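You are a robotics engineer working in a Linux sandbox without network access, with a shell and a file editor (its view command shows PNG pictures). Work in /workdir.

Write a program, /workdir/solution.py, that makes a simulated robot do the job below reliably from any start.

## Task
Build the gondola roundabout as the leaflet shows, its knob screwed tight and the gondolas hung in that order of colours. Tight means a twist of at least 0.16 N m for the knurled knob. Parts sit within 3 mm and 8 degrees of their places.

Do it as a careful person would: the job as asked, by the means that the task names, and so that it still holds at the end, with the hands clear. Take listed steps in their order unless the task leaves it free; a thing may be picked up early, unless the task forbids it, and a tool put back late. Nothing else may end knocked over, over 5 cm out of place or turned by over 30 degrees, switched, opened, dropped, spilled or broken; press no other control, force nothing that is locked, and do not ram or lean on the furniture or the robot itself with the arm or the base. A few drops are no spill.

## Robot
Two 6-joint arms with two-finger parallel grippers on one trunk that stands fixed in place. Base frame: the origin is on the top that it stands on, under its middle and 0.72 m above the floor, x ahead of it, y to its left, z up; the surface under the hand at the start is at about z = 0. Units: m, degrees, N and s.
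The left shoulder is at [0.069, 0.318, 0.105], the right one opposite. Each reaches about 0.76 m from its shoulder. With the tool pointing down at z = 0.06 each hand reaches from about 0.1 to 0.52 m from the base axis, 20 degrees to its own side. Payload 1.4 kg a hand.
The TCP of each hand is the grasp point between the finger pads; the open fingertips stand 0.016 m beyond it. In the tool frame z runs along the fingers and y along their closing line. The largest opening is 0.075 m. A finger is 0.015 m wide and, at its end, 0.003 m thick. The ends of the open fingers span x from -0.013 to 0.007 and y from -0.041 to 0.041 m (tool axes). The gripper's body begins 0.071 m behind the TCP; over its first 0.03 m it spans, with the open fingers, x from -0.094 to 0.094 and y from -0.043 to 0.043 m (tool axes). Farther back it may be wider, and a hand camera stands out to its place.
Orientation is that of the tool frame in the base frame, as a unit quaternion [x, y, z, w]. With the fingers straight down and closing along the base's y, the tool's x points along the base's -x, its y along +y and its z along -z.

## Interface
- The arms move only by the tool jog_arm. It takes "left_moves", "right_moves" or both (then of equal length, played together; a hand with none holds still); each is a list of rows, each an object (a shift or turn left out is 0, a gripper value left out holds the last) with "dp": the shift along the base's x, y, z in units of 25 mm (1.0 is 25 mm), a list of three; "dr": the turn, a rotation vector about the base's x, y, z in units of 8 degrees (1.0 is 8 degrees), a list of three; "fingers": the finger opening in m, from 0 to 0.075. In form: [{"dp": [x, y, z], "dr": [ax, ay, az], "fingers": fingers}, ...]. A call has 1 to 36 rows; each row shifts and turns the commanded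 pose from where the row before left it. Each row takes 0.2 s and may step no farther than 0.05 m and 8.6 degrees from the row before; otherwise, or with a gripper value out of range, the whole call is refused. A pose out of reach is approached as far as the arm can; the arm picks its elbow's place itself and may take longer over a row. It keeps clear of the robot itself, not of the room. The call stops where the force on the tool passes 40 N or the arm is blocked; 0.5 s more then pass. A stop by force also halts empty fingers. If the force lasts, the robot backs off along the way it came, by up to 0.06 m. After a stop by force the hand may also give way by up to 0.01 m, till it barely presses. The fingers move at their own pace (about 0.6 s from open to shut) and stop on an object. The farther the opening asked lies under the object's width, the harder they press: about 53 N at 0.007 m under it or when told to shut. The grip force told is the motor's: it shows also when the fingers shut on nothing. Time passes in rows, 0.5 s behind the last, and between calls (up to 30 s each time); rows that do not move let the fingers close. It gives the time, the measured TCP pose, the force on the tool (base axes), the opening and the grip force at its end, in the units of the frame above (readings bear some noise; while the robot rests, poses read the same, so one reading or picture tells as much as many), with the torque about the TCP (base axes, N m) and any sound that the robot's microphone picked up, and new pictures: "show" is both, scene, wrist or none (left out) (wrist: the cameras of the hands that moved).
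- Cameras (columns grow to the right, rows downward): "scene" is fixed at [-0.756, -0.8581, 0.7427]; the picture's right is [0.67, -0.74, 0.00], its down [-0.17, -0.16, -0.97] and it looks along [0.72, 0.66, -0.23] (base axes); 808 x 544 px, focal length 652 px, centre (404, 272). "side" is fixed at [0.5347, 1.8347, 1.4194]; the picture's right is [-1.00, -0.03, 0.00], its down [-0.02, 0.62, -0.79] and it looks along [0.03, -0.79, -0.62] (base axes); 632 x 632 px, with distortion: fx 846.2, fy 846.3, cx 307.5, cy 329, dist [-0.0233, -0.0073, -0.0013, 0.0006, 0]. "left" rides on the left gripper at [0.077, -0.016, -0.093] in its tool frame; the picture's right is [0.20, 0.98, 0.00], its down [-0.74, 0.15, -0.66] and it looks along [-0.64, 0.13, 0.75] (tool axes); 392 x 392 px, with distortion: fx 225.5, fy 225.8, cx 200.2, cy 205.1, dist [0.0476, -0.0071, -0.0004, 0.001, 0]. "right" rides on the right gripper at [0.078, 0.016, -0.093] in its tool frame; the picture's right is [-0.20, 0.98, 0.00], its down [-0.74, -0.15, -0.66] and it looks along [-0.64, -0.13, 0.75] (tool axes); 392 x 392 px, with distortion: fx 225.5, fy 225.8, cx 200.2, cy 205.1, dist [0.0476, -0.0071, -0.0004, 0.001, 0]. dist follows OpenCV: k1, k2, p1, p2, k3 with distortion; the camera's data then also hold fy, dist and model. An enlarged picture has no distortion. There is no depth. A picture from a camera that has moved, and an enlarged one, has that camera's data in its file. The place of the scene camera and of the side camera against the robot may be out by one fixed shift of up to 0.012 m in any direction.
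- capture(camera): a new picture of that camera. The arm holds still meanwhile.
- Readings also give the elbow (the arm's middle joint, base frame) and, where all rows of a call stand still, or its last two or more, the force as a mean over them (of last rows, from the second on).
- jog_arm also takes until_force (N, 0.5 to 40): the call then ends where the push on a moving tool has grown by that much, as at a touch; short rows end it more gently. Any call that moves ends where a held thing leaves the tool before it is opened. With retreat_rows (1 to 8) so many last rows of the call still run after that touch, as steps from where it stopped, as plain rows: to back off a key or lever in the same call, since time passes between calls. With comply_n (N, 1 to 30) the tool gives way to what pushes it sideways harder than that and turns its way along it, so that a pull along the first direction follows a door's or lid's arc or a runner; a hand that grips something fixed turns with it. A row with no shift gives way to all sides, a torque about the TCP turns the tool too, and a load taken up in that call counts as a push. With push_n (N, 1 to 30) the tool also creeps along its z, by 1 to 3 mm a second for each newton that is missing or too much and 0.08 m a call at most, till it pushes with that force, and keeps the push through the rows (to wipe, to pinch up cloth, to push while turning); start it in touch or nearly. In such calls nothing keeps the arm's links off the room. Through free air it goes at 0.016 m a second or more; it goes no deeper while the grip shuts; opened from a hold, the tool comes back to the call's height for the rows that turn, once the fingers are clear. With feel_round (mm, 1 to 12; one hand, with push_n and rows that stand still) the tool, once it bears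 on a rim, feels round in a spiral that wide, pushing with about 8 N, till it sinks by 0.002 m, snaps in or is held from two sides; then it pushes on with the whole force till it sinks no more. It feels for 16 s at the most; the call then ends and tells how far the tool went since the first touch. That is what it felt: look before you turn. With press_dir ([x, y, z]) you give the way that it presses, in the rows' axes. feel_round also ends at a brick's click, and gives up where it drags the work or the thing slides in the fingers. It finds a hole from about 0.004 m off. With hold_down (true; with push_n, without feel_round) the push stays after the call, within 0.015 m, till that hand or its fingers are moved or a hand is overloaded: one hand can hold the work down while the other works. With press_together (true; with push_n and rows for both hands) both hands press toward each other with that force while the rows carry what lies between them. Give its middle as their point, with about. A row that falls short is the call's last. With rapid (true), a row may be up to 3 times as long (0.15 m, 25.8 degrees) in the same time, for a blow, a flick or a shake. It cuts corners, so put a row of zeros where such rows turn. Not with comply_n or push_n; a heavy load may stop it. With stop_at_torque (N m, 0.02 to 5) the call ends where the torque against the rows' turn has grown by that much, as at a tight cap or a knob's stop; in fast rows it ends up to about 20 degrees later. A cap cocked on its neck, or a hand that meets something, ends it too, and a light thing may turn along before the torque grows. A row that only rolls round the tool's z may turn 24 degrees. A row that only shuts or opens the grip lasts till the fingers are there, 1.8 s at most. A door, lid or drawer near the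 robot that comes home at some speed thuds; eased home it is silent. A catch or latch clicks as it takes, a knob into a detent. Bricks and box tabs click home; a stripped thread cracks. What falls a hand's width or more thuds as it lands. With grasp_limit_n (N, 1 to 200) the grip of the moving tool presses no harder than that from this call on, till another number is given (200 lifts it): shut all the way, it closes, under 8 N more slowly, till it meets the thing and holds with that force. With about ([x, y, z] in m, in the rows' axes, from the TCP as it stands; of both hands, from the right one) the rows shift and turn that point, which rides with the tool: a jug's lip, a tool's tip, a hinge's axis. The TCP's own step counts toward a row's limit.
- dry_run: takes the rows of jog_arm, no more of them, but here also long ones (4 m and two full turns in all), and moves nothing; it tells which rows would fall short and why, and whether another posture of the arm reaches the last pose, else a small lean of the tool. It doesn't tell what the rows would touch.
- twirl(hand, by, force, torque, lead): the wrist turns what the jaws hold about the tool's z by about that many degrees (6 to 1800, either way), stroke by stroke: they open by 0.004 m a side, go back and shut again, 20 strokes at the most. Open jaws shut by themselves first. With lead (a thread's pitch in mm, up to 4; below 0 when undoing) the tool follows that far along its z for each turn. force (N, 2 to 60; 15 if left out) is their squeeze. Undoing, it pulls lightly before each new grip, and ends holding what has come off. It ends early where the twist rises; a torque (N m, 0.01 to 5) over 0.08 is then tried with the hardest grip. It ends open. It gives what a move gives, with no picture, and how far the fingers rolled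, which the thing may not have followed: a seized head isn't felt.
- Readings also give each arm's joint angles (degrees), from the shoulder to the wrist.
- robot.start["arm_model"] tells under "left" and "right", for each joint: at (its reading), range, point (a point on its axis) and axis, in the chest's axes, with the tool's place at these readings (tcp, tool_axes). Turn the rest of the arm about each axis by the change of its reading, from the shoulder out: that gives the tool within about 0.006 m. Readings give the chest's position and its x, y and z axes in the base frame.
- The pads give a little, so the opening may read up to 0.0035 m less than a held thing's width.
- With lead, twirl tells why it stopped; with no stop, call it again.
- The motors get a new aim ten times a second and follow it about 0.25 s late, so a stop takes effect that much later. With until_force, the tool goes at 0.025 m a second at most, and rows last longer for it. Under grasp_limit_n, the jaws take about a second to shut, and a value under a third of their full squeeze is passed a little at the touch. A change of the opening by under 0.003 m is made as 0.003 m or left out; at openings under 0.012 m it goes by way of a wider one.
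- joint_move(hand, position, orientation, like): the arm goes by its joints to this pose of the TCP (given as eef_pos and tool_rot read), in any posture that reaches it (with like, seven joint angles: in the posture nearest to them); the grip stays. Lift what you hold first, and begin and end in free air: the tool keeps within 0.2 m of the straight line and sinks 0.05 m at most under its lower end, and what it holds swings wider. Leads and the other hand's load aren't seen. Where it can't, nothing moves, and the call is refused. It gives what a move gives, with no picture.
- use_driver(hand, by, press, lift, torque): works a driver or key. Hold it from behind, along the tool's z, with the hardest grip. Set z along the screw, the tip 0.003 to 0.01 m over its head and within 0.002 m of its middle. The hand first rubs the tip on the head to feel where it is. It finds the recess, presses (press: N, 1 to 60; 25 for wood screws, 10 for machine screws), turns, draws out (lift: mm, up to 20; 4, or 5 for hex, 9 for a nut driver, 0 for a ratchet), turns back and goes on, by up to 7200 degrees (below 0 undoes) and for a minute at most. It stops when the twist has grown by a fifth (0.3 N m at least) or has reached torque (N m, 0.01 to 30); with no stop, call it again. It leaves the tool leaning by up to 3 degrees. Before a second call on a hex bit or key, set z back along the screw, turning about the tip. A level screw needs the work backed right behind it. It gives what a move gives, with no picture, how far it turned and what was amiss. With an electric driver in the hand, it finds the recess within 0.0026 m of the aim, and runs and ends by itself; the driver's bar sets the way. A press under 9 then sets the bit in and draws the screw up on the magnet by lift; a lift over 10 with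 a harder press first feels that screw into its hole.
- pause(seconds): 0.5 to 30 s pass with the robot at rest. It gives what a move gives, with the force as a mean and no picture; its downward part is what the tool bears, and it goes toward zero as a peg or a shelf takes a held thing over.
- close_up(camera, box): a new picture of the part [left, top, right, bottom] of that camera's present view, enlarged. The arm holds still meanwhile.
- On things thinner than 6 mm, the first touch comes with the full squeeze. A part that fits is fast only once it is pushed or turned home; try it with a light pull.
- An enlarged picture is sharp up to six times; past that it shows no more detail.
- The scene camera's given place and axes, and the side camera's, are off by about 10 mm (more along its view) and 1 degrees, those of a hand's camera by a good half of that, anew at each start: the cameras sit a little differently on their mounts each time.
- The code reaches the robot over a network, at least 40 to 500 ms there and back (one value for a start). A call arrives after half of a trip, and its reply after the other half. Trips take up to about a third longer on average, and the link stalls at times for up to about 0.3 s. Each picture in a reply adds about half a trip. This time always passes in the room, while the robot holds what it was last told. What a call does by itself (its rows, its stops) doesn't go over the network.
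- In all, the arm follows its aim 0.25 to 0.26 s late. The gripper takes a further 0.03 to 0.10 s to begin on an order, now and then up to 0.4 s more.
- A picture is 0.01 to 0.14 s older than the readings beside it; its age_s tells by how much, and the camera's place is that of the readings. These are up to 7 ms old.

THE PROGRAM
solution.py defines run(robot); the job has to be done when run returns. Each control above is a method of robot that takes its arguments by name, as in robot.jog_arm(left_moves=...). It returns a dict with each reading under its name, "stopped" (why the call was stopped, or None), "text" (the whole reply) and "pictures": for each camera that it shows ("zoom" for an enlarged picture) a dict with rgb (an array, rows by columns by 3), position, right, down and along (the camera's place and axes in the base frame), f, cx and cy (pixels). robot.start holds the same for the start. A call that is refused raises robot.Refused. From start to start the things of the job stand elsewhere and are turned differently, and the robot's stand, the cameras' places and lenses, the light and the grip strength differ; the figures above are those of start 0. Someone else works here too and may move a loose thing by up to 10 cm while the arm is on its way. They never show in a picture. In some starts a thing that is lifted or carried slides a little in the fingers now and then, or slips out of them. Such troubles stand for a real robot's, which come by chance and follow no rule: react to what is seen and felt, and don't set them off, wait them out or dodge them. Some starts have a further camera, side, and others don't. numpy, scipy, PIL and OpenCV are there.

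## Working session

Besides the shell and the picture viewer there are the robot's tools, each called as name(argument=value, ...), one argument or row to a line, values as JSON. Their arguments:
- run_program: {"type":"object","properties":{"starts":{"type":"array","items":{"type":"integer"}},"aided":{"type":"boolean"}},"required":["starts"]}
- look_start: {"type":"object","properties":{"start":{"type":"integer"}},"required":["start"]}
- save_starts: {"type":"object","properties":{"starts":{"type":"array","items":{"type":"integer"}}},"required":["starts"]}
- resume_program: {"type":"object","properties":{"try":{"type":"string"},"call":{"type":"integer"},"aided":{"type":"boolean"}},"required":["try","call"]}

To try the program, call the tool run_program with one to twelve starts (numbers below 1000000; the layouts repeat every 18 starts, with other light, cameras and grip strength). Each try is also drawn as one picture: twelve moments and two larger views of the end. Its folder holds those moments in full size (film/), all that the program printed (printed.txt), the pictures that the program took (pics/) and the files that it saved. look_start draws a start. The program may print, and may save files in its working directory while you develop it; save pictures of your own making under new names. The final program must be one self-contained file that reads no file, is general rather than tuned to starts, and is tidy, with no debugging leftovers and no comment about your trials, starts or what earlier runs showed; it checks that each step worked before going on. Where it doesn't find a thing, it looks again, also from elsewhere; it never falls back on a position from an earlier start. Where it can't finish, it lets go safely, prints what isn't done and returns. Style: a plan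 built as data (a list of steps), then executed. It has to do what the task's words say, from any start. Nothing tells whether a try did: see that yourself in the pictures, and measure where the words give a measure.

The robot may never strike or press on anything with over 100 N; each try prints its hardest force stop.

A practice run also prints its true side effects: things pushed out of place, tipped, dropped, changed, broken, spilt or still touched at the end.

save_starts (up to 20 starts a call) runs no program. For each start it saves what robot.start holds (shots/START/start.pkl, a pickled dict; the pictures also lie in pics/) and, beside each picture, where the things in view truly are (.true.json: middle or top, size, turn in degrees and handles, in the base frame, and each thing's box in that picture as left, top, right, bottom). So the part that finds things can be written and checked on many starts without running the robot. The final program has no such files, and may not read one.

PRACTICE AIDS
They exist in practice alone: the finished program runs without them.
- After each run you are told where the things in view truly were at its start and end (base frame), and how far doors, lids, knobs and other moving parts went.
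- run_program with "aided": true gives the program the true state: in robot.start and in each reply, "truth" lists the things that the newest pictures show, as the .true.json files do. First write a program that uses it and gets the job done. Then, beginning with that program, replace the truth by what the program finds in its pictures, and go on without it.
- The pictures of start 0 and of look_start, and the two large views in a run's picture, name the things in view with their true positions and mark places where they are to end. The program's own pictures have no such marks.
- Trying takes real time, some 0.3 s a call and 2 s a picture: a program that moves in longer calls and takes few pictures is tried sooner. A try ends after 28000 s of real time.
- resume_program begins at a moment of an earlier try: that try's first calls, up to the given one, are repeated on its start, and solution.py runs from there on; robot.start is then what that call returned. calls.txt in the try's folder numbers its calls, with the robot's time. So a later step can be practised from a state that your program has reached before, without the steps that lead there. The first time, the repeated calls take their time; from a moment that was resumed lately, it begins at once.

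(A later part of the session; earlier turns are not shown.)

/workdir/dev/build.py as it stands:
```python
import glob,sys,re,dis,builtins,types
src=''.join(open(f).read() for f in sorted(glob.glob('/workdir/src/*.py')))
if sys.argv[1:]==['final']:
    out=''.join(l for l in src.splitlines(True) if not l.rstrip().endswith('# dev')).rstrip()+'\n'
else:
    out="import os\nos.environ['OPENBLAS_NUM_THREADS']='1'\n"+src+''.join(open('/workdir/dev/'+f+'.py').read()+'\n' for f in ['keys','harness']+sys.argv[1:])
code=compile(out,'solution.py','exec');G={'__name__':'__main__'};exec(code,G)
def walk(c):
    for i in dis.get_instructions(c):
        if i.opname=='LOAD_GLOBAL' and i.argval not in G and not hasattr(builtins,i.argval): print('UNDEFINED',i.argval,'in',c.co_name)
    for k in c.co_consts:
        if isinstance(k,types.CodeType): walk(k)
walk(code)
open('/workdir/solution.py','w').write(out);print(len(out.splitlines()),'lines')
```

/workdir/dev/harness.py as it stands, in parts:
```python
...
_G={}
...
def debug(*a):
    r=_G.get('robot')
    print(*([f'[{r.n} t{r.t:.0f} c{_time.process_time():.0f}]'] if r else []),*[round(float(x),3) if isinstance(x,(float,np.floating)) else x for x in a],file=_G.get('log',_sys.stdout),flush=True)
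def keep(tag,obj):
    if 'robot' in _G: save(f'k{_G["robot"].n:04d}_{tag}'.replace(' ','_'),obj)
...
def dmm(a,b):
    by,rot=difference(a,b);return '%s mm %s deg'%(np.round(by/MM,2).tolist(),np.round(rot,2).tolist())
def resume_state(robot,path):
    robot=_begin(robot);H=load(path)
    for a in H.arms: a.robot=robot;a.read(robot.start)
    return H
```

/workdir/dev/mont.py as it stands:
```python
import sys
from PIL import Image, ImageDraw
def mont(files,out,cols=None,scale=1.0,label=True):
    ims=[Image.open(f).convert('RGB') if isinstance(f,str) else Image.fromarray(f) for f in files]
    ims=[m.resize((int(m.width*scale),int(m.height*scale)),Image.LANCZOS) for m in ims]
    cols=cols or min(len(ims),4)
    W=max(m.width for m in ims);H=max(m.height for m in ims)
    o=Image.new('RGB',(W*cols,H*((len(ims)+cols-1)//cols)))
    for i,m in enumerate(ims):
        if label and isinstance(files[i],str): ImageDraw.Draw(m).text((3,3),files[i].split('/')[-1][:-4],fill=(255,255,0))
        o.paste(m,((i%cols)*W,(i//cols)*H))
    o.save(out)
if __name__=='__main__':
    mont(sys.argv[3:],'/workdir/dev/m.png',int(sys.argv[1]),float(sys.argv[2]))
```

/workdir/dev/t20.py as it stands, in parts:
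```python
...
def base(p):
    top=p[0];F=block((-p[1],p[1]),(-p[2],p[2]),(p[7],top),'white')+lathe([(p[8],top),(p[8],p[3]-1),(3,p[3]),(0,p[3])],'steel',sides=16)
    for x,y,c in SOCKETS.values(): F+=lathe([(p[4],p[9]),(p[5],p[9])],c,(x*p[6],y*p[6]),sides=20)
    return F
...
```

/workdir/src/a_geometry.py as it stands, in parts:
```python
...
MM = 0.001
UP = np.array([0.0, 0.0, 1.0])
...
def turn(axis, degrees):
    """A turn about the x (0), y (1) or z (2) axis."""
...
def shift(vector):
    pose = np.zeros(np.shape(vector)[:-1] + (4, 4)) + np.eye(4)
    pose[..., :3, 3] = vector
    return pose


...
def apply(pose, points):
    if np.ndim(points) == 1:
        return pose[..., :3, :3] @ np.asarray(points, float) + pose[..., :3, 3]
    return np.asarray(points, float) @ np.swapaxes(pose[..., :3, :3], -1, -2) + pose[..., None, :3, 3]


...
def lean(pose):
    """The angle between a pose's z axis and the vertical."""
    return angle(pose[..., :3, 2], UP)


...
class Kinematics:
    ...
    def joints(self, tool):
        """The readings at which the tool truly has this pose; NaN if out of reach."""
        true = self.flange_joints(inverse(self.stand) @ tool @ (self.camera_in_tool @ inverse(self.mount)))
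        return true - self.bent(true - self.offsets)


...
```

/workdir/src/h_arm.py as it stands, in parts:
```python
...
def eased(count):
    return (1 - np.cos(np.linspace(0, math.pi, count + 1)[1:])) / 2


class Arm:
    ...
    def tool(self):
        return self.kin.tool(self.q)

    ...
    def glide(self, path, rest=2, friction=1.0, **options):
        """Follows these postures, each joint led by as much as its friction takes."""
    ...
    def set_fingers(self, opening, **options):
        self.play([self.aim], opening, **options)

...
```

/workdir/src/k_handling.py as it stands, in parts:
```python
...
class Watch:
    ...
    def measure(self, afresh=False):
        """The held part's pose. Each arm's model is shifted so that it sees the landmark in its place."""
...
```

```bash
cd /workdir; cat runs/029_start12/log.txt | cut -c1-170
```

```text
[392 t0 c2] carry knob left grip 0 tilt 42 cost 7.058 4.816 goal
[397 t963 c2] sight knob 0.837 0.853 0.974 1.067 [-0.32, 0.77, -0.4] mm [0.2, -0.34, 0.0] deg
[398 t966 c2] down [-0.8, 0.15, 4.51] mm [-0.42, -0.34, -0.03] deg
[398 t966 c2] settled [-0.8, 0.15, 4.51] mm [-0.42, -0.34, -0.03] deg
[399 t966 c3] sight knob 0.686 0.72 0.938 1.347 [-3.02, -0.86, 0.37] mm [-0.03, 0.23, -0.0] deg
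[400 t969 c3] gripped 0.029 0.03 50.5 [-0.75, 0.1, 4.41] mm [-0.42, -0.34, -0.03] deg
[406 t987 c3] measure 0.796 0.802 0.511 [-1.88, 1.09, 1.01] mm [0.32, -1.38, -0.03] deg [[0.4, -0.3, -1.0], [-0.4, -1.3, 0.6]]
[406 t987 c3]   miss [2.69, -1.38, 17.6] mm [-0.04, -1.87, -0.52] deg
[414 t999 c3] measure 0.798 0.801 0.527 [0.12, 1.08, 0.02] mm [-1.44, 0.53, 0.02] deg [[-0.0, -0.0, -0.1], [0.3, 1.1, -0.5]]
[414 t999 c3]   miss [-0.0, 0.83, 0.69] mm [-1.56, 0.89, -0.22] deg
[418 t1004 c3] measure 0.794 0.796 0.574 [-0.13, -0.51, -0.19] mm [0.17, -0.43, 0.01] deg [[-0.0, -0.1, -0.2], [-0.1, -0.2, -0.3]]
[418 t1004 c3]   miss [-0.07, -0.09, 0.05] mm [-1.36, 0.53, -0.91] deg
[421 t1008 c4] measure 0.752 0.754 0.532 [0.28, 0.53, -0.11] mm [0.05, 1.06, -0.02] deg [[-0.0, -0.0, -0.1], [0.1, 0.3, -0.2]]
[421 t1008 c4] down [ 0.458  0.291 -0.096] 2.174 [0.79, -0.3, 1.13] [0.02, 0.03, 0.04] [("left joints allow a turn about the tool's z of", [120.0, -130.0])]
[424 t1012 c4] measure 0.746 0.749 0.565 [-0.54, 0.35, -0.19] mm [2.39, -1.26, -0.03] deg [[0.1, -0.2, -0.6], [-0.1, -0.3, 0.2]]
[424 t1012 c4] down [ 0.212  0.199 -3.08 ] 1.405 [-0.47, -0.51, 2.19] [0.22, -0.13, 0.02] [("left joints allow a turn about the tool's z of", [120.0, -130.0])]
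[427 t1015 c4] measure 0.763 0.766 0.412 [0.09, -0.12, 0.03] mm [-1.15, 0.02, 0.0] deg [[-0.1, -0.0, -0.0], [-0.1, 0.1, -0.5]]
[427 t1015 c4] down [ 0.235  0.153 -3.474] 0.128 [-1.15, -0.79, 3.18] [0.21, -0.09, 0.06] [("left joints allow a turn about the tool's z of", [120.0, -130.0])]
[427 t1015 c4] [[-120.  -20.   28.   56.  127.  -30.  142.  -39.   16.]
 [-110.  -19.   24.   61.  120.  -34.  134.  -32.   16.]
 [-100.  -18.   19.   67.  114.  -37.  124.  -26.   16.]
 [ -90.  -17.   14.   74.  106.  -40.  113.  -18.   16.]
 [ -80.  -16.    9.   80.   97.  -41.  100.   -9.   16.]
 [ -70.  -16.    3.   86.   88.  -41.   87.   -0.   16.]
 [ -60.  -16.   -2.   92.   79.  -40.   74.    9.   16.]
 [ -50.  -17.   -7.   97.   71.  -37.   60.   17.   16.]
 [ -40.  -19.  -12.  101.   64.  -32.   48.   24.   16.]
 [ -30.  -21.  -15.  105.   58.  -26.   36.   30.   16.]
 [ -20.  -24.  -18.  107.   54.  -18.   24.   34.   16.]
 [ -10.  -28.  -20.  109.   52.  -10.   14.   36.   16.]
 [   0.  -31.  -21.  110.   51.   -1.    3.   37.   16.]
 [  10.  -35.  -20.  109.   51.    7.   -7.   37.   16.]
 [  20.  -38.  -19.  108.   54.   16.  -18.   34.   16.]
 [  30.  -41.  -16.  105.   57.   23.  -29.   31.   16.]
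 [  40.  -44.  -13.  102.   63.   30.  -41.   25.   16.]
 [  50.  -45.   -8.   98.   70.   35.  -54.   18.   16.]
 [  60.  -46.   -3.   92.   78.   38.  -67.   10.   16.]
 [  70.  -47.    2.   87.   87.   40.  -81.    1.   16.]
 [  80.  -47.    8.   81.   96.   40.  -94.   -8.   16.]
 [  90.  -47.   13.   75.  105.   38. -106.  -17.   16.]
 [ 100.  -46.   18.   68.  113.   36. -117.  -25.   16.]
 [ 110.  -45.   23.   62.  120.   32. -127.  -32.   16.]
 [ 120.  -43.   27.   57.  126.   28. -136.  -38.   16.]]
```

```bash
cd /workdir; cat > dev/x10.py <<'EOF'
def F(arm): return arm.reply.get(arm.side+'_mean force',arm.reply[arm.side+'_contact_force']),arm.reply[arm.side+'_torque'],arm.reply[arm.side+'_gripper_force'],arm.opening,[ (k,v) for k,v in arm.reply.items() if not k.startswith(('left_','right_','chest','left j','text','pict','time','stopped'))]
def run(robot):
    H=resume_state(robot,'/workdir/runs/029_start12/k0427_end.pkl');room=H.room;B=room.base.pose;_G['robot'].n=427;W=H.W;arm=W.arm
    try:
        mouth=apply(B,UP*.178);T0=arm.tool;z0=z=-.0034
        def arc(a,b,dz,step=6):
            s=a+(b-a)*eased(int(abs(b-a)/step)+2)
            return arm.kin.joints(shift(mouth+UP*dz)@turn(2,s)@shift(-mouth)@T0)
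        arm.set_fingers(0.,grasp_limit_n=8);debug(*F(arm))
        a=0
        for k in range(30):
            arm.glide(arc(a,-50,z-z0-.004),3);f=F(arm)
            p=W.measure();z=(p[:3,3]-mouth)[2];debug('STROKE',k,(p[:3,3]-mouth)/MM,lean(p),*f)
            H.z=z;H.T0=T0;keep('stroke',H)
            if abs(f[1][2])>.13 or z<-.0125:break
            arm.set_fingers(.042)
            arm.glide(arc(-50,50,z-z0,8),2);G=arm.kin.tool(arc(0,50,z-z0)[-1]);debug('  back',dmm(G,arm.tool))
            arm.set_fingers(0.);a=50;debug('  grip',dmm(G,arm.tool),*F(arm))
    except Exception: debug(_tb.format_exc())
    keep('end',H)
EOF
python dev/build.py x10
```

```text
2035 lines
```

resume_program(
  try="029_start12",
  call=427,
)

```text
start 12: the program ran to its end; ended at 1272 s after 94 calls; force stops 0; side effects: lift knob is still touched; picture: runs/030_start12/film.png
truly, at the start (base frame, m): roundabout base middle [0.31, 0.145, 0.098], turned -90.0 degrees; toy fir middle [0.444, 0.513, 0.044], turned -42.0 degrees; toy fir middle [0.457, 0.295, 0.044], turned 53.0 degrees; red slalom flag middle [0.415, 0.364, 0.041], turned -90.0 degrees; blue slalom flag middle [0.415, 0.296, 0.041], turned -90.0 degrees; station house middle [0.202, 0.514, 0.024], turned 62.0 degrees; station roof middle [0.23, 0.39, 0.02], turned -90.0 degrees; long mast sleeve middle [0.23, 0.305, 0.027], turned -90.0 degrees; short mast sleeve middle [0.226, -0.288, 0.021], turned 174.0 degrees; lift wheel middle [0.277, -0.434, 0.021], turned -137.0 degrees; red gondola middle [0.315, 0.313, 0.046], turned 24.0 degrees; yellow gondola middle [0.305, -0.18, 0.046], turned -90.0 degrees; blue gondola middle [0.338, 0.491, 0.046], turned 42.0 degrees; green gondola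 middle [0.282, -0.131, 0.046], turned 89.0 degrees; orange gondola middle [0.308, 0.43, 0.046], turned 111.0 degrees; purple gondola middle [0.374, 0.288, 0.046], turned -151.0 degrees
truly, at the end (base frame, m): roundabout base middle [0.31, 0.145, 0.098], turned -90.0 degrees; toy fir middle [0.457, 0.295, 0.044], turned 53.0 degrees; red slalom flag middle [0.415, 0.364, 0.041], turned -90.0 degrees; blue slalom flag middle [0.232, 0.067, 0.051], turned -90.0 degrees; station house middle [0.311, 0.146, 0.046], turned -30.0 degrees; station roof middle [0.31, 0.146, 0.072], turned -177.0 degrees; long mast sleeve middle [0.311, 0.146, 0.101], turned -164.0 degrees; short mast sleeve middle [0.311, 0.146, 0.131], turned -140.0 degrees; bearing ring middle [0.311, 0.146, 0.147], turned -161.0 degrees; lift wheel middle [0.311, 0.145, 0.164], turned -60.0 degrees; red gondola middle [0.315, 0.313, 0.046], turned 24.0 degrees; yellow gondola middle [0.305, -0.18, 0.046], turned -90.0 degrees; blue gondola middle [0.338, 0.491, 0.046], turned 41.0 degrees; green gondola middle [0.282, -0.131, 0.046], turned 89.0 degrees; orange gondola middle [0.308, 0.43, 0.046], turned 110.0 degrees; purple gondola middle [0.374, 0.288, 0.046], turned -151.0 degrees
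```

```bash
cd /workdir; grep -v measure runs/030_start12/log.txt | head -8 | cut -c1-170;  grep -E "STROKE|Error|Troub|hind" runs/030_start12/log.txt | cut -c1-170
```

```text
[428 t1019 c1] [-1.1, 0.44, 3.16] [0.04, -0.02, -0.01] 10.7 0.029 []
[431 t1022 c1] STROKE 0 [ 0.206 -0.403 -3.886] 1.254 [-1.7, -0.01, 1.14] [0.03, 0.03, 0.04] 10.2 0.029 []
[433 t1031 c1]   back [0.01, 1.6, -0.94] mm [-0.6, 0.37, -0.37] deg
[434 t1034 c1]   grip [0.96, 1.0, -0.93] mm [-0.52, 0.2, -0.07] deg [-0.22, 1.02, -0.37] [-0.01, 0.01, 0.0] 9.9 0.029 []
[437 t1039 c2] STROKE 1 [ 0.058 -0.572 -4.904] 1.554 [-1.45, -0.34, 0.08] [0.0, 0.07, 0.05] 10.5 0.029 []
[439 t1048 c2]   back [-0.23, 2.31, -1.67] mm [-0.03, 0.51, -0.06] deg
[440 t1050 c2]   grip [0.91, 1.15, -1.04] mm [-0.45, 0.28, 0.1] deg [-0.27, 0.8, -0.65] [-0.02, -0.02, -0.02] 12.1 0.029 []
[443 t1056 c2] STROKE 2 [ 0.022 -0.602 -5.221] 1.754 [-1.03, -0.81, 0.34] [0.0, 0.04, 0.03] 8.4 0.028 []
[431 t1022 c1] STROKE 0 [ 0.206 -0.403 -3.886] 1.254 [-1.7, -0.01, 1.14] [0.03, 0.03, 0.04] 10.2 0.029 []
[437 t1039 c2] STROKE 1 [ 0.058 -0.572 -4.904] 1.554 [-1.45, -0.34, 0.08] [0.0, 0.07, 0.05] 10.5 0.029 []
[443 t1056 c2] STROKE 2 [ 0.022 -0.602 -5.221] 1.754 [-1.03, -0.81, 0.34] [0.0, 0.04, 0.03] 8.4 0.028 []
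[449 t1072 c2] STROKE 3 [ 0.066 -0.285 -5.633] 1.535 [-1.36, -0.77, 0.14] [0.05, 0.06, 0.04] 10.8 0.029 []
[455 t1088 c2] STROKE 4 [ 0.179 -0.499 -5.888] 1.571 [-1.52, -1.11, -0.27] [0.02, 0.01, 0.07] 5.2 0.03 []
[461 t1105 c3] STROKE 5 [ 1.157 -2.569 -6.525] 4.778 [-1.5, -1.7, 0.04] [-0.01, 0.02, 0.03] 6.5 0.028 []
[467 t1121 c3] STROKE 6 [-0.003 -0.92  -7.218] 1.923 [-1.46, -1.22, 0.09] [0.01, 0.0, 0.05] 10.1 0.029 []
[473 t1138 c3] STROKE 7 [ 0.062 -2.569 -8.022] 2.346 [-1.75, -0.85, 0.03] [0.03, -0.02, 0.06] 9.5 0.029 []
[479 t1155 c4] STROKE 8 [ 0.439 -2.346 -8.249] 2.191 [-1.41, -1.24, 0.2] [0.01, 0.06, 0.06] 9.7 0.029 []
[485 t1171 c4] STROKE 9 [ 0.583 -0.72  -8.688] 3.246 [-1.35, -1.63, 0.18] [0.01, 0.05, 0.06] 8.0 0.028 []
[491 t1188 c4] STROKE 10 [ 0.033  1.419 -9.72 ] 4.718 [-1.28, -1.09, -0.24] [-0.02, -0.04, 0.07] 9.5 0.029 []
[497 t1204 c4] STROKE 11 [  0.854   2.24  -10.351] 7.167 [-1.72, -1.17, -0.04] [0.05, 0.04, 0.05] 10.3 0.029 []
[503 t1221 c5] STROKE 12 [  1.075   2.637 -10.812] 7.444 [-1.37, -0.63, 0.47] [0.03, 0.06, 0.09] 9.9 0.029 []
[509 t1238 c5] STROKE 13 [  1.117   3.263 -11.174] 8.861 [-1.4, -0.93, 0.23] [-0.01, 0.04, 0.08] 9.1 0.028 []
[515 t1254 c5] STROKE 14 [  1.687   6.12  -11.896] 8.152 [-1.3, -0.43, 0.2] [0.02, 0.0, 0.05] 9.0 0.029 []
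[521 t1271 c6] STROKE 15 [  1.144   8.262 -12.788] 6.454 [-1.32, -0.83, 0.06] [0.01, 0.04, 0.0] 10.4 0.029 []
```

```bash
cd /workdir && wc -l src/*.py dev/harness.py dev/lib.py
```

```text
   242 src/a_geometry.py
   151 src/b_views.py
   103 src/c_shapes.py
   204 src/d_parts.py
   240 src/e_fitting.py
   248 src/f_finding.py
   112 src/g_room.py
   275 src/h_arm.py
   140 src/i_survey.py
   126 src/j_grasps.py
    81 src/k_handling.py
    33 src/l_steps.py
    54 dev/harness.py
    75 dev/lib.py
  2084 total
```

```bash
cd /workdir && cat src/a_geometry.py src/b_views.py src/c_shapes.py
```

```text
"""Builds the gondola roundabout of the leaflet.

The hands first survey the table, which also calibrates the arms. Then the steps of PLAN are
carried out one by one: a part is found, brought within the left hand's reach and stood upright
if need be, fitted under the eyes of both hand cameras, and checked. Units: m, degrees, N.
"""
import copy
import itertools
import math
from dataclasses import dataclass
from functools import cached_property, lru_cache

import cv2
import numpy as np
from scipy import ndimage
from scipy.sparse.csgraph import dijkstra
from scipy.spatial.distance import cdist
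from scipy.spatial.transform import Rotation

MM = 0.001
UP = np.array([0.0, 0.0, 1.0])


class Trouble(Exception):
    """Something did not go as planned; the step may be tried again."""


# ---------------------------------------------------------------- poses (4 x 4 matrices, or stacks of them)

def turn(axis, degrees):
    """A turn about the x (0), y (1) or z (2) axis."""
    c, s = np.cos(np.radians(degrees)), np.sin(np.radians(degrees))
    i, j = (axis + 1) % 3, (axis + 2) % 3
    pose = np.zeros(np.shape(degrees) + (4, 4)) + np.eye(4)
    pose[..., i, i], pose[..., i, j], pose[..., j, i], pose[..., j, j] = c, -s, s, c
    return pose


def shift(vector):
    pose = np.zeros(np.shape(vector)[:-1] + (4, 4)) + np.eye(4)
    pose[..., :3, 3] = vector
    return pose


def pose_of(position, rotvec=(0, 0, 0)):
    pose = shift(position)
    pose[:3, :3] = cv2.Rodrigues(np.radians(np.asarray(rotvec, float)))[0]
    return pose


def inverse(pose):
    return np.linalg.inv(pose)


def apply(pose, points):
    if np.ndim(points) == 1:
        return pose[..., :3, :3] @ np.asarray(points, float) + pose[..., :3, 3]
    return np.asarray(points, float) @ np.swapaxes(pose[..., :3, :3], -1, -2) + pose[..., None, :3, 3]


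def raised(pose, height):
    return shift(np.multiply.outer(height, UP)) @ pose


def difference(start, end):
    """The shift and the rotation vector, in base axes, that lead from one pose to another."""
    rotvec = Rotation.from_matrix(end[:3, :3] @ start[:3, :3].T).as_rotvec(degrees=True)
    return end[:3, 3] - start[:3, 3], rotvec


def moved(pose, by, rotvec=(0, 0, 0)):
    """The pose shifted, and turned about its own origin, in base axes."""
    result = pose_of((0, 0, 0), rotvec) @ pose
    result[:3, 3] = pose[:3, 3] + by
    return result


def norm(vector):
    return np.sqrt(np.einsum("...i,...i", vector, vector))


def unit(vector):
    return vector / np.maximum(norm(vector), 1e-12)[..., None]


def wrap(degrees, period=360.0):
    return (degrees + period / 2) % period - period / 2


def bearing(vector):
    return np.degrees(np.arctan2(vector[..., 1], vector[..., 0]))


def heading(degrees):
    return turn(2, degrees)[..., :3, 0]


def angle(one, other):
    return np.degrees(np.arccos(np.clip((unit(one) * unit(other)).sum(-1), -1, 1)))


def lean(pose):
    """The angle between a pose's z axis and the vertical."""
    return angle(pose[..., :3, 2], UP)


def upright(position, yaw=0.0):
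    return shift(position) @ turn(2, yaw)


def pointing(yaw, tilt):
    """The tool pointing down, its fingers then swung by tilt toward the bearing yaw."""
    return turn(2, yaw) @ turn(1, 180 - np.asarray(tilt))


# ---------------------------------------------------------------- kinematics

UPPER_ARM, FOREARM, WRIST_LINK = 0.264, (0.245, 0.0, 0.06), 0.074
TCP_FROM_WRIST = np.array([0.0441, 0.0, 0.1662])
LINK_MASSES = (1.47, 0.98, 0.47, 0.4, 0.7)
SAG = np.array([0.0, 0.065, 0.065, 0.4, 0.35, 0.0])  # degrees per N m of gravity load
ARM_SPREAD = np.array([10 * MM] * 3 + [0.8, 0.8, 0.1]      # how far off may be: the arm's stand,
                      + [1, 1, 1, 3, 3, 3]                 # its joints,
                      + [0.8 * MM] * 3 + [0.35] * 3        # its camera on the tool,
                      + [0.3] * 2)                         # and the sag of arm and wrist, as a share


class Kinematics:
    """One arm. Joints: yaw, shoulder, elbow, wrist pitch, wrist swing, roll.

    flange() is the pose that the robot reads; camera() and tool() add what calibration found.
    """

    def __init__(self, side, start):
        self.side, self.sign = side, 1 if side == "left" else -1
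        model = start["arm_model"][side]
        self.foot = np.array([*model["point"][0][:2], 0.0]) + start["chest position"]
        ends = [self.joints_of(angles) for angles in np.transpose(model["range"])]
        self.low, self.high = np.min(ends, 0), np.max(ends, 0)
        self.take_mount(start)

    def take_mount(self, reply):
        """Takes the hand camera's place on the tool from a reply that holds its picture."""
        self.told_mount = inverse(self.flange_read(reply)) @ camera_pose(reply["pictures"][self.side])
        self.camera_in_tool = self.told_mount
        self.set_calibration(np.zeros_like(ARM_SPREAD))

    def set_calibration(self, values):
        """The values are those that ARM_SPREAD lists."""
        self.calibration = values
        stand, self.offsets, mount, sag = np.split(values, (6, 12, 18))
        self.stand = pose_of(self.foot + stand[:3], stand[3:]) @ shift(-self.foot)
        self.mount = moved(self.camera_in_tool, mount[:3], mount[3:])
        self.sag = SAG * (1 + np.repeat(sag, 3))

    def flange_read(self, reply):
        rotvec = Rotation.from_quat(reply[f"{self.side}_tool_rot"]).as_rotvec(degrees=True)
        return pose_of(reply[f"{self.side}_eef_pos"], rotvec)

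    def joints_of(self, angles):
        s = self.sign
        return np.array([-s * angles[0], angles[1], angles[3], angles[4], s * (angles[5] - 90), -s * angles[6]])

    def frames(self, q):
        """The frames behind each of the six joints, and the flange."""
        q = np.moveaxis(q, -1, 0)
        yaw = shift(self.foot) @ turn(2, q[0])
        shoulder = yaw @ shift((0.02, 0, 0)) @ turn(1, q[1])
        elbow = shoulder @ shift((0, 0, UPPER_ARM)) @ turn(1, q[2] - 90)
        pitch = elbow @ shift(FOREARM) @ turn(1, q[3])
        swing = pitch @ shift((WRIST_LINK, 0, 0)) @ turn(2, q[4])
        roll = swing @ turn(0, q[5])
        return yaw, shoulder, elbow, pitch, swing, roll, roll @ (turn(1, 90) @ shift(TCP_FROM_WRIST))

    def flange(self, q):
        return self.frames(q)[-1]

    def flange_joints(self, pose):
        """The joints that give this flange pose, whatever their limits; NaN if out of reach."""
        wrist = apply(pose, -TCP_FROM_WRIST) - self.foot
        yaw = bearing(wrist)
        m = turn(2, -yaw) @ pose
        swing = np.arcsin(np.clip(m[..., 1, 2], -1, 1))
        pitch = np.arctan2(-m[..., 2, 2], m[..., 0, 2])
        roll = np.arctan2(m[..., 1, 0], m[..., 1, 1])
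        out = norm(wrist[..., :2]) - 0.02 - WRIST_LINK * np.cos(pitch)
        high = wrist[..., 2] + WRIST_LINK * np.sin(pitch)
        fore = math.hypot(*FOREARM)
        cosine = (out * out + high * high - UPPER_ARM ** 2 - fore ** 2) / (2 * UPPER_ARM * fore)
        bend = np.arccos(np.where(np.abs(cosine) < 1, cosine, np.nan))
        shoulder = np.arctan2(out, high) - np.arctan2(fore * np.sin(bend), UPPER_ARM + fore * cosine)
        elbow = bend + math.atan2(FOREARM[2], FOREARM[0])
        return np.degrees(np.stack([np.radians(yaw), shoulder, elbow, pitch - shoulder - elbow + math.pi / 2,
                                    swing, roll], -1))

    def slack(self, q):
        """Degrees left to the nearest joint limit, or to a nearly stretched elbow."""
        left = np.minimum(np.minimum(q - self.low, self.high - q).min(-1), (q[..., 2] - 25) / 2)
        return np.nan_to_num(left, nan=-180.0)

    def axes(self, q):
        """A point on each joint's axis, the axes, and the flange."""
        frames = self.frames(q)
        return (np.stack([f[..., :3, 3] for f in frames[:6]], -2),
                np.stack([f[..., :3, k] for f, k in zip(frames, (2, 1, 1, 1, 2, 0))], -2), frames[6])

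    def slopes(self, q, point):
        """How a point carried by the tool shifts (m) and turns, per degree of each joint."""
        at, axes, _ = self.axes(q)
        return np.c_[np.radians(np.cross(axes, point - at)), axes].T

    def weight_torques(self, q):
        at, axes, flange = self.axes(q)
        centres = np.concatenate([(at[..., 1:4, :] + at[..., 2:5, :]) / 2, at[..., 4:5, :],
                                  apply(flange, [(-0.044, 0, -0.09)])], -2)
        carried = np.triu(np.ones((6, 5)), -1) * LINK_MASSES
        lever = carried @ centres - carried.sum(1)[:, None] * at
        return 9.81 * (axes[..., 1] * lever[..., 0] - axes[..., 0] * lever[..., 1])

    def bent(self, q):
        """How far the joints truly are from their readings."""
        return self.offsets + self.sag * self.weight_torques(q)

    def camera(self, q):
        return self.stand @ self.flange(q + self.bent(q)) @ self.mount

    def tool(self, q):
        return self.camera(q) @ inverse(self.camera_in_tool)

    def joints(self, tool):
        """The readings at which the tool truly has this pose; NaN if out of reach."""
        true = self.flange_joints(inverse(self.stand) @ tool @ (self.camera_in_tool @ inverse(self.mount)))
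        return true - self.bent(true - self.offsets)


def camera_pose(picture):
    pose = shift(picture["position"])
    axes = np.transpose([picture["right"], picture["down"], picture["along"]])
    pose[:3, :3] = Rotation.from_matrix(axes).as_matrix()
    return pose


# ---------------------------------------------------------------- the robot's body (lengths in mm)

WIDE = 75 * MM
PINCH = np.array([0, 0, 10 * MM])    # the point between the pads that goes on a part's axis
# Cross-sections of a finger in the tool frame: z, x of its back edge, x of its front edge, thickness.
FINGER = np.array([(16, -5.5, 6, 2.9), (-12.5, -27.8, 7.7, 6.7), (-32, -43.5, 8.5, 14),
                   (-45, -66, 8.5, 21), (-53, -94, 8.5, 26), (-70, -94, 8.5, 27)])
GRIPPER_PLATE = np.array(list(itertools.product((-94, 8), (-46, 46), (-87, -62))))


def finger_rings(side, opening):
    """The corners of the cross-sections of the finger on one side (1 or -1)."""
    rings = [[(front, 0, z), (front, side * thick, z), (back, side * thick, z), (back, 0, z)][::side]
             for z, back, front, thick in FINGER]
    return np.array(rings) * MM + (0, side * opening / 2, 0)


def gripper_blocks(opening):
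    """The corners of convex blocks that make up the fingers and their plate."""
    fingers = [finger_rings(side, opening) for side in (-1, 1)]
    return [GRIPPER_PLATE * MM] + [np.r_[a, b] for rings in fingers for a, b in zip(rings, rings[1:])]


def balls(start, end, radius, count):
    """A row of balls, each as x, y, z, radius."""
    return np.c_[np.linspace(start, end, count), np.full(count, radius)] * MM


def finger_balls():
    rows = []
    for z in (14.5, 10.5, 6, 1, -5, -12, -20, -30, -42, -58):
        back, front, thick = (np.interp(-z, -FINGER[:, 0], column) for column in FINGER[:, 1:].T)
        r = thick / 2
        rows.append(balls((back + r, r, z), (front - r, r, z), r, 3 if z > 10 else 5))
    return np.concatenate(rows)


FINGER_BALLS = finger_balls()
UPPER_ARM_BALLS = balls((0, 0, 30), (0, 0, 264), 50, 6)
FOREARM_BALLS = balls((50, 0, 60), (245, 0, 60), 42, 6)
HAND_BALLS = np.concatenate([balls((-81, y, -75), (-5, y, -75), 16, 4) for y in (-34, -11, 11, 34)]
                            + [balls((-44, 0, -105), (-44, 0, -135), 34, 2)])
WRIST_BALLS = balls((74, 0, 0), (74, 0, 60), 42, 2)
LEFT_CAMERA_BALLS = np.r_[balls((-10, -4, -122), (65, -15, -114), 11, 6), balls((86, -18, -104), (86, -18, -104), 24, 1)]


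def placed(pose, some_balls):
    centres = apply(pose, some_balls[..., :3])
    return np.concatenate([centres, np.broadcast_to(some_balls[..., 3:], centres.shape[:-1] + (1,))], -1)


def link_balls(kin, q):
    frames = [kin.stand @ frame for frame in kin.frames(q + kin.offsets)]
    return np.concatenate([placed(frames[1], UPPER_ARM_BALLS), placed(frames[2], FOREARM_BALLS),
                           placed(frames[3], WRIST_BALLS)], -2)


def hand_balls(kin, opening):
    """The hand in the tool frame: camera, body and fingers."""
    finger = FINGER_BALLS + (0, opening / 2, 0, 0)
    return np.r_[LEFT_CAMERA_BALLS * (1, kin.sign, 1, 1), HAND_BALLS, finger, finger * (1, -1, 1, 1)]


# ---------------------------------------------------------------- pictures

class View:
    """A picture with its camera. Hand cameras are placed by the calibrated kinematics."""

    def __init__(self, picture, kin=None, opening=0.0):
        self.rgb = np.ascontiguousarray(picture["rgb"], np.uint8)
        self.size = np.array(self.rgb.shape[1::-1])
        self.focal = np.array([picture["f"], picture.get("fy", picture["f"])])
        self.centre = np.array([picture["cx"], picture["cy"]]) - 0.5
        self.dist = np.array(picture["dist"], float) if "dist" in picture else None
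        self.kin, self.opening = kin, opening
        self.pose = camera_pose(picture)
        self.clear = np.ones(self.rgb.shape[:2], np.uint8)
        if kin:
            self.q = kin.flange_joints(self.pose @ inverse(kin.told_mount))
            self.place()

    def place(self):
        self.pose = self.kin.camera(self.q)
        self.tool = self.pose @ inverse(self.kin.camera_in_tool)

    def hide(self, blocks, margin):
        """Marks what these convex blocks cover, and margin pixels round it, as not to be used."""
        covered = np.zeros_like(self.clear)
        for corners in blocks:
            if self.depth(corners).min() > 0.01:
                outline = np.clip(self.project(corners), -20000, 20000).round().astype(np.int32)
                cv2.fillConvexPoly(covered, cv2.convexHull(outline), 1)
        self.clear[cv2.distanceTransform(1 - covered, cv2.DIST_L2, 3) <= margin] = 0

    def hide_balls(self, some_balls):
        for ball in some_balls[self.depth(some_balls[:, :3]) > 0.03]:
            across = np.cross(unit(ball[:3] - self.pose[:3, 3]), heading(np.arange(0, 360, 30)) @ self.pose[:3, :3].T)
            outline = np.clip(self.project(ball[:3] + unit(across) * (ball[3] + 3 * MM)), -20000, 20000)
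            cv2.fillConvexPoly(self.clear, cv2.convexHull(outline.round().astype(np.int32)), 0)

    def hide_own_gripper(self, margin):
        """margin is in metres at the fingertips."""
        self.clear[:] = 1
        self.hide([apply(self.tool, block) for block in gripper_blocks(self.opening)],
                  margin / 0.12 * self.focal[0])

    def depth(self, points):
        return (np.asarray(points, float) - self.pose[:3, 3]) @ self.pose[:3, 2]

    def project(self, points):
        local = (np.asarray(points, float) - self.pose[:3, 3]) @ self.pose[:3, :3]
        flat = local[..., :2] / np.maximum(local[..., 2:], 1e-4)
        if self.dist is not None:
            k1, k2, p1, p2 = self.dist[:4]
            near = np.clip(flat, -1.2, 1.2)
            x, y = near[..., 0], near[..., 1]
            r2 = x * x + y * y
            flat = flat * (1 + k1 * r2 + k2 * r2 * r2)[..., None] + np.stack(
                [2 * p1 * x * y + p2 * (r2 + 2 * x * x), p1 * (r2 + 2 * y * y) + 2 * p2 * x * y], -1)
        return flat * self.focal + self.centre

    def local_rays(self, pixels):
        flat = (np.reshape(pixels, (-1, 2)).astype(float) - self.centre) / self.focal
        if self.dist is not None:
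            flat = cv2.undistortPoints(flat[:, None], np.eye(3), self.dist)[:, 0]
        return unit(np.c_[flat, np.ones(len(flat))])

    def on_level(self, pixels, height):
        """Where the rays of these pixels meet a level plane."""
        rays = self.local_rays(pixels) @ self.pose[:3, :3].T
        return self.pose[:3, 3] + rays * ((height - self.pose[2, 3]) / np.minimum(rays[:, 2:], -1e-3))

    def shows(self, pixels, border=1):
        inside = ((pixels >= border) & (pixels <= self.size - 1 - border)).all(-1)
        index = np.clip(pixels, 0, self.size - 1).round().astype(int)
        return inside & (self.clear[index[..., 1], index[..., 0]] > 0)

    def scale(self, point):
        """Pixels per metre at a point."""
        return self.focal[0] / max(self.depth(point), 0.02)


def sample(image, pixels):
    """Interpolated values of an image at an array of pixel positions."""
    flat = np.reshape(pixels, (-1, 2)).astype(np.float32)
    width = 1024
    grid = np.resize(flat, (-(-len(flat) // width), width, 2))
    values = cv2.remap(image, grid, None, cv2.INTER_LINEAR, borderMode=cv2.BORDER_REPLICATE)
    return values.reshape(grid.shape[0] * width, -1)[:len(flat)].reshape(pixels.shape[:-1] + image.shape[2:])


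# ---------------------------------------------------------------- shapes

@dataclass
class Face:
    corners: np.ndarray   # four, counter-clockwise seen from outside; a triangle repeats one
    colour: str
    play: float = 0.0     # how far the real outline may lie from this one


def lathe(profile, colour, centre=(0, 0), play=0.0, sides=28):
    """A body of revolution. The profile, (r, z[, colour from here on]) in mm, runs up the outside."""
    angles = np.arange(sides + 1) % sides * 2 * math.pi / sides
    circle = np.c_[np.cos(angles), np.sin(angles)] * (1 + (math.pi / sides) ** 2 / 4)
    rings = [np.c_[circle * r + centre, np.full(sides + 1, z)] * MM for r, z, *_ in profile]
    faces = []
    for point, low, high in zip(profile, rings, rings[1:]):
        colour = point[2] if len(point) > 2 else colour
        faces += [Face(np.array([low[k], low[k + 1], high[k + 1], high[k]]), colour, play * MM)
                  for k in range(sides)]
    return faces


def tube(radius, height, colour, bore=4.75, chamfer=0.8):
    c = chamfer
    return lathe([(bore, c), (bore + c, 0), (radius - c, 0), (radius, c), (radius, height - c),
                  (radius - c, height), (bore + c, height), (bore, height - c, "any"), (bore, c)], colour)


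def block(xs, ys, zs, colour, yaw=0.0):
    corners = apply(turn(2, yaw), np.array(list(itertools.product(xs, ys, zs))) * MM)
    sides = ((0, 1, 3, 2), (4, 6, 7, 5), (0, 4, 5, 1), (2, 3, 7, 6), (0, 2, 6, 4), (1, 5, 7, 3))
    return [Face(corners[list(side)], colour) for side in sides]


class Shape:
    """A surface of flat faces that tells which of its edges and colours a camera would see."""

    def __init__(self, faces, period=0):
        self.period = period   # it looks the same after this turn about z; 0 if it is round
        self.corners = np.array([face.corners for face in faces])
        self.colours = np.array([face.colour for face in faces])
        area = np.cross(self.corners[:, 2] - self.corners[:, 0], self.corners[:, 3] - self.corners[:, 1])
        self.normals, self.areas, self.centres = unit(area), norm(area) / 2, self.corners.mean(1)
        shared = {}
        for number, corners in enumerate(np.round(self.corners, 6)):
            for a, b in zip(map(tuple, corners), map(tuple, np.roll(corners, -1, 0))):
                if a != b:
                    shared.setdefault((min(a, b), max(a, b)), []).append(number)
        self.edges = np.array(list(shared))
        self.beside = np.array([(numbers[0], numbers[-1]) for numbers in shared.values()])
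        one, other = self.beside.T
        self.play = np.array([face.play for face in faces])[one]
        self.painted = (one == other) | (self.colours[one] != self.colours[other])
        self.creased = (self.normals[one] * self.normals[other]).sum(1) < 0.8
        points = self.corners.reshape(-1, 3)
        self.middle = (points.min(0) + points.max(0)) / 2
        self.reach = norm(points - self.middle).max()

    def crossings(self, points, eye):
        """Which of the rays to these points (in the shape's frame) meet a face, and which do before their point."""
        height = ((eye - self.centres) * self.normals).sum(1)
        front = height > 0
        corners, rays = self.corners[front] - eye, (points - eye).astype(np.float32)
        walls = np.cross(np.roll(corners, -1, 1), corners).astype(np.float32)
        meet = rays @ walls[:, 0].T >= 0
        for k in (1, 2, 3):
            meet &= rays @ walls[:, k].T >= 0
        before = -(rays - 0.6 * MM * unit(rays)) @ self.normals[front].T.astype(np.float32) > height[front]
        return meet.any(1), (meet & before).any(1)

    def hides(self, points, eye):
        return self.crossings(points, eye)[1]

    def outline(self, eye, count):
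        """About count points on the visible edges: place, direction, weight and play."""
        front = (((eye - self.centres) * self.normals).sum(1) > 0)[self.beside]
        visible = (front[:, 0] != front[:, 1]) | ((self.painted | self.creased) & front.any(1))
        run = self.edges[:, 1] - self.edges[:, 0]
        which, share = spread_evenly(norm(np.cross(run, unit(self.edges[:, 0] - eye))) * visible, int(count * 1.4))
        points = self.edges[which, 0] + run[which] * share[:, None]
        inner, behind = self.crossings(points + 0.1 * MM * self.normals[self.beside[which]].sum(1), eye)
        weights = np.where(inner & ~self.painted[which], 0.3, 1.0)
        return [values[~behind] for values in (points, unit(run[which]), weights, self.play[which])]

    def skin(self, eye, count):
        """About count points on the visible faces, and their colours."""
        facing = np.maximum((unit(eye - self.centres) * self.normals).sum(1) - 0.2, 0)
        which, u = spread_evenly(self.areas * facing * (self.colours != "any"), count)
        u, v = 0.1 + 0.8 * u[:, None], 0.1 + 0.8 * (np.arange(count) * 0.618 % 1)[:, None]
        a, b, c, d = self.corners[which].transpose(1, 0, 2)
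        points = (a * (1 - u) + b * u) * (1 - v) + (d * (1 - u) + c * u) * v
        seen = ~self.hides(points, eye)
        return points[seen], self.colours[which[seen]]


def spread_evenly(sizes, count):
    """Deals count marks over pieces of these sizes: each mark's piece, and how far into it."""
    ends = np.cumsum(sizes)
    marks = (np.arange(count) + 0.5) / count * ends[-1]
    which = np.searchsorted(ends, marks)
    return which, 1 - (ends[which] - marks) / np.maximum(sizes[which], 1e-12)
```

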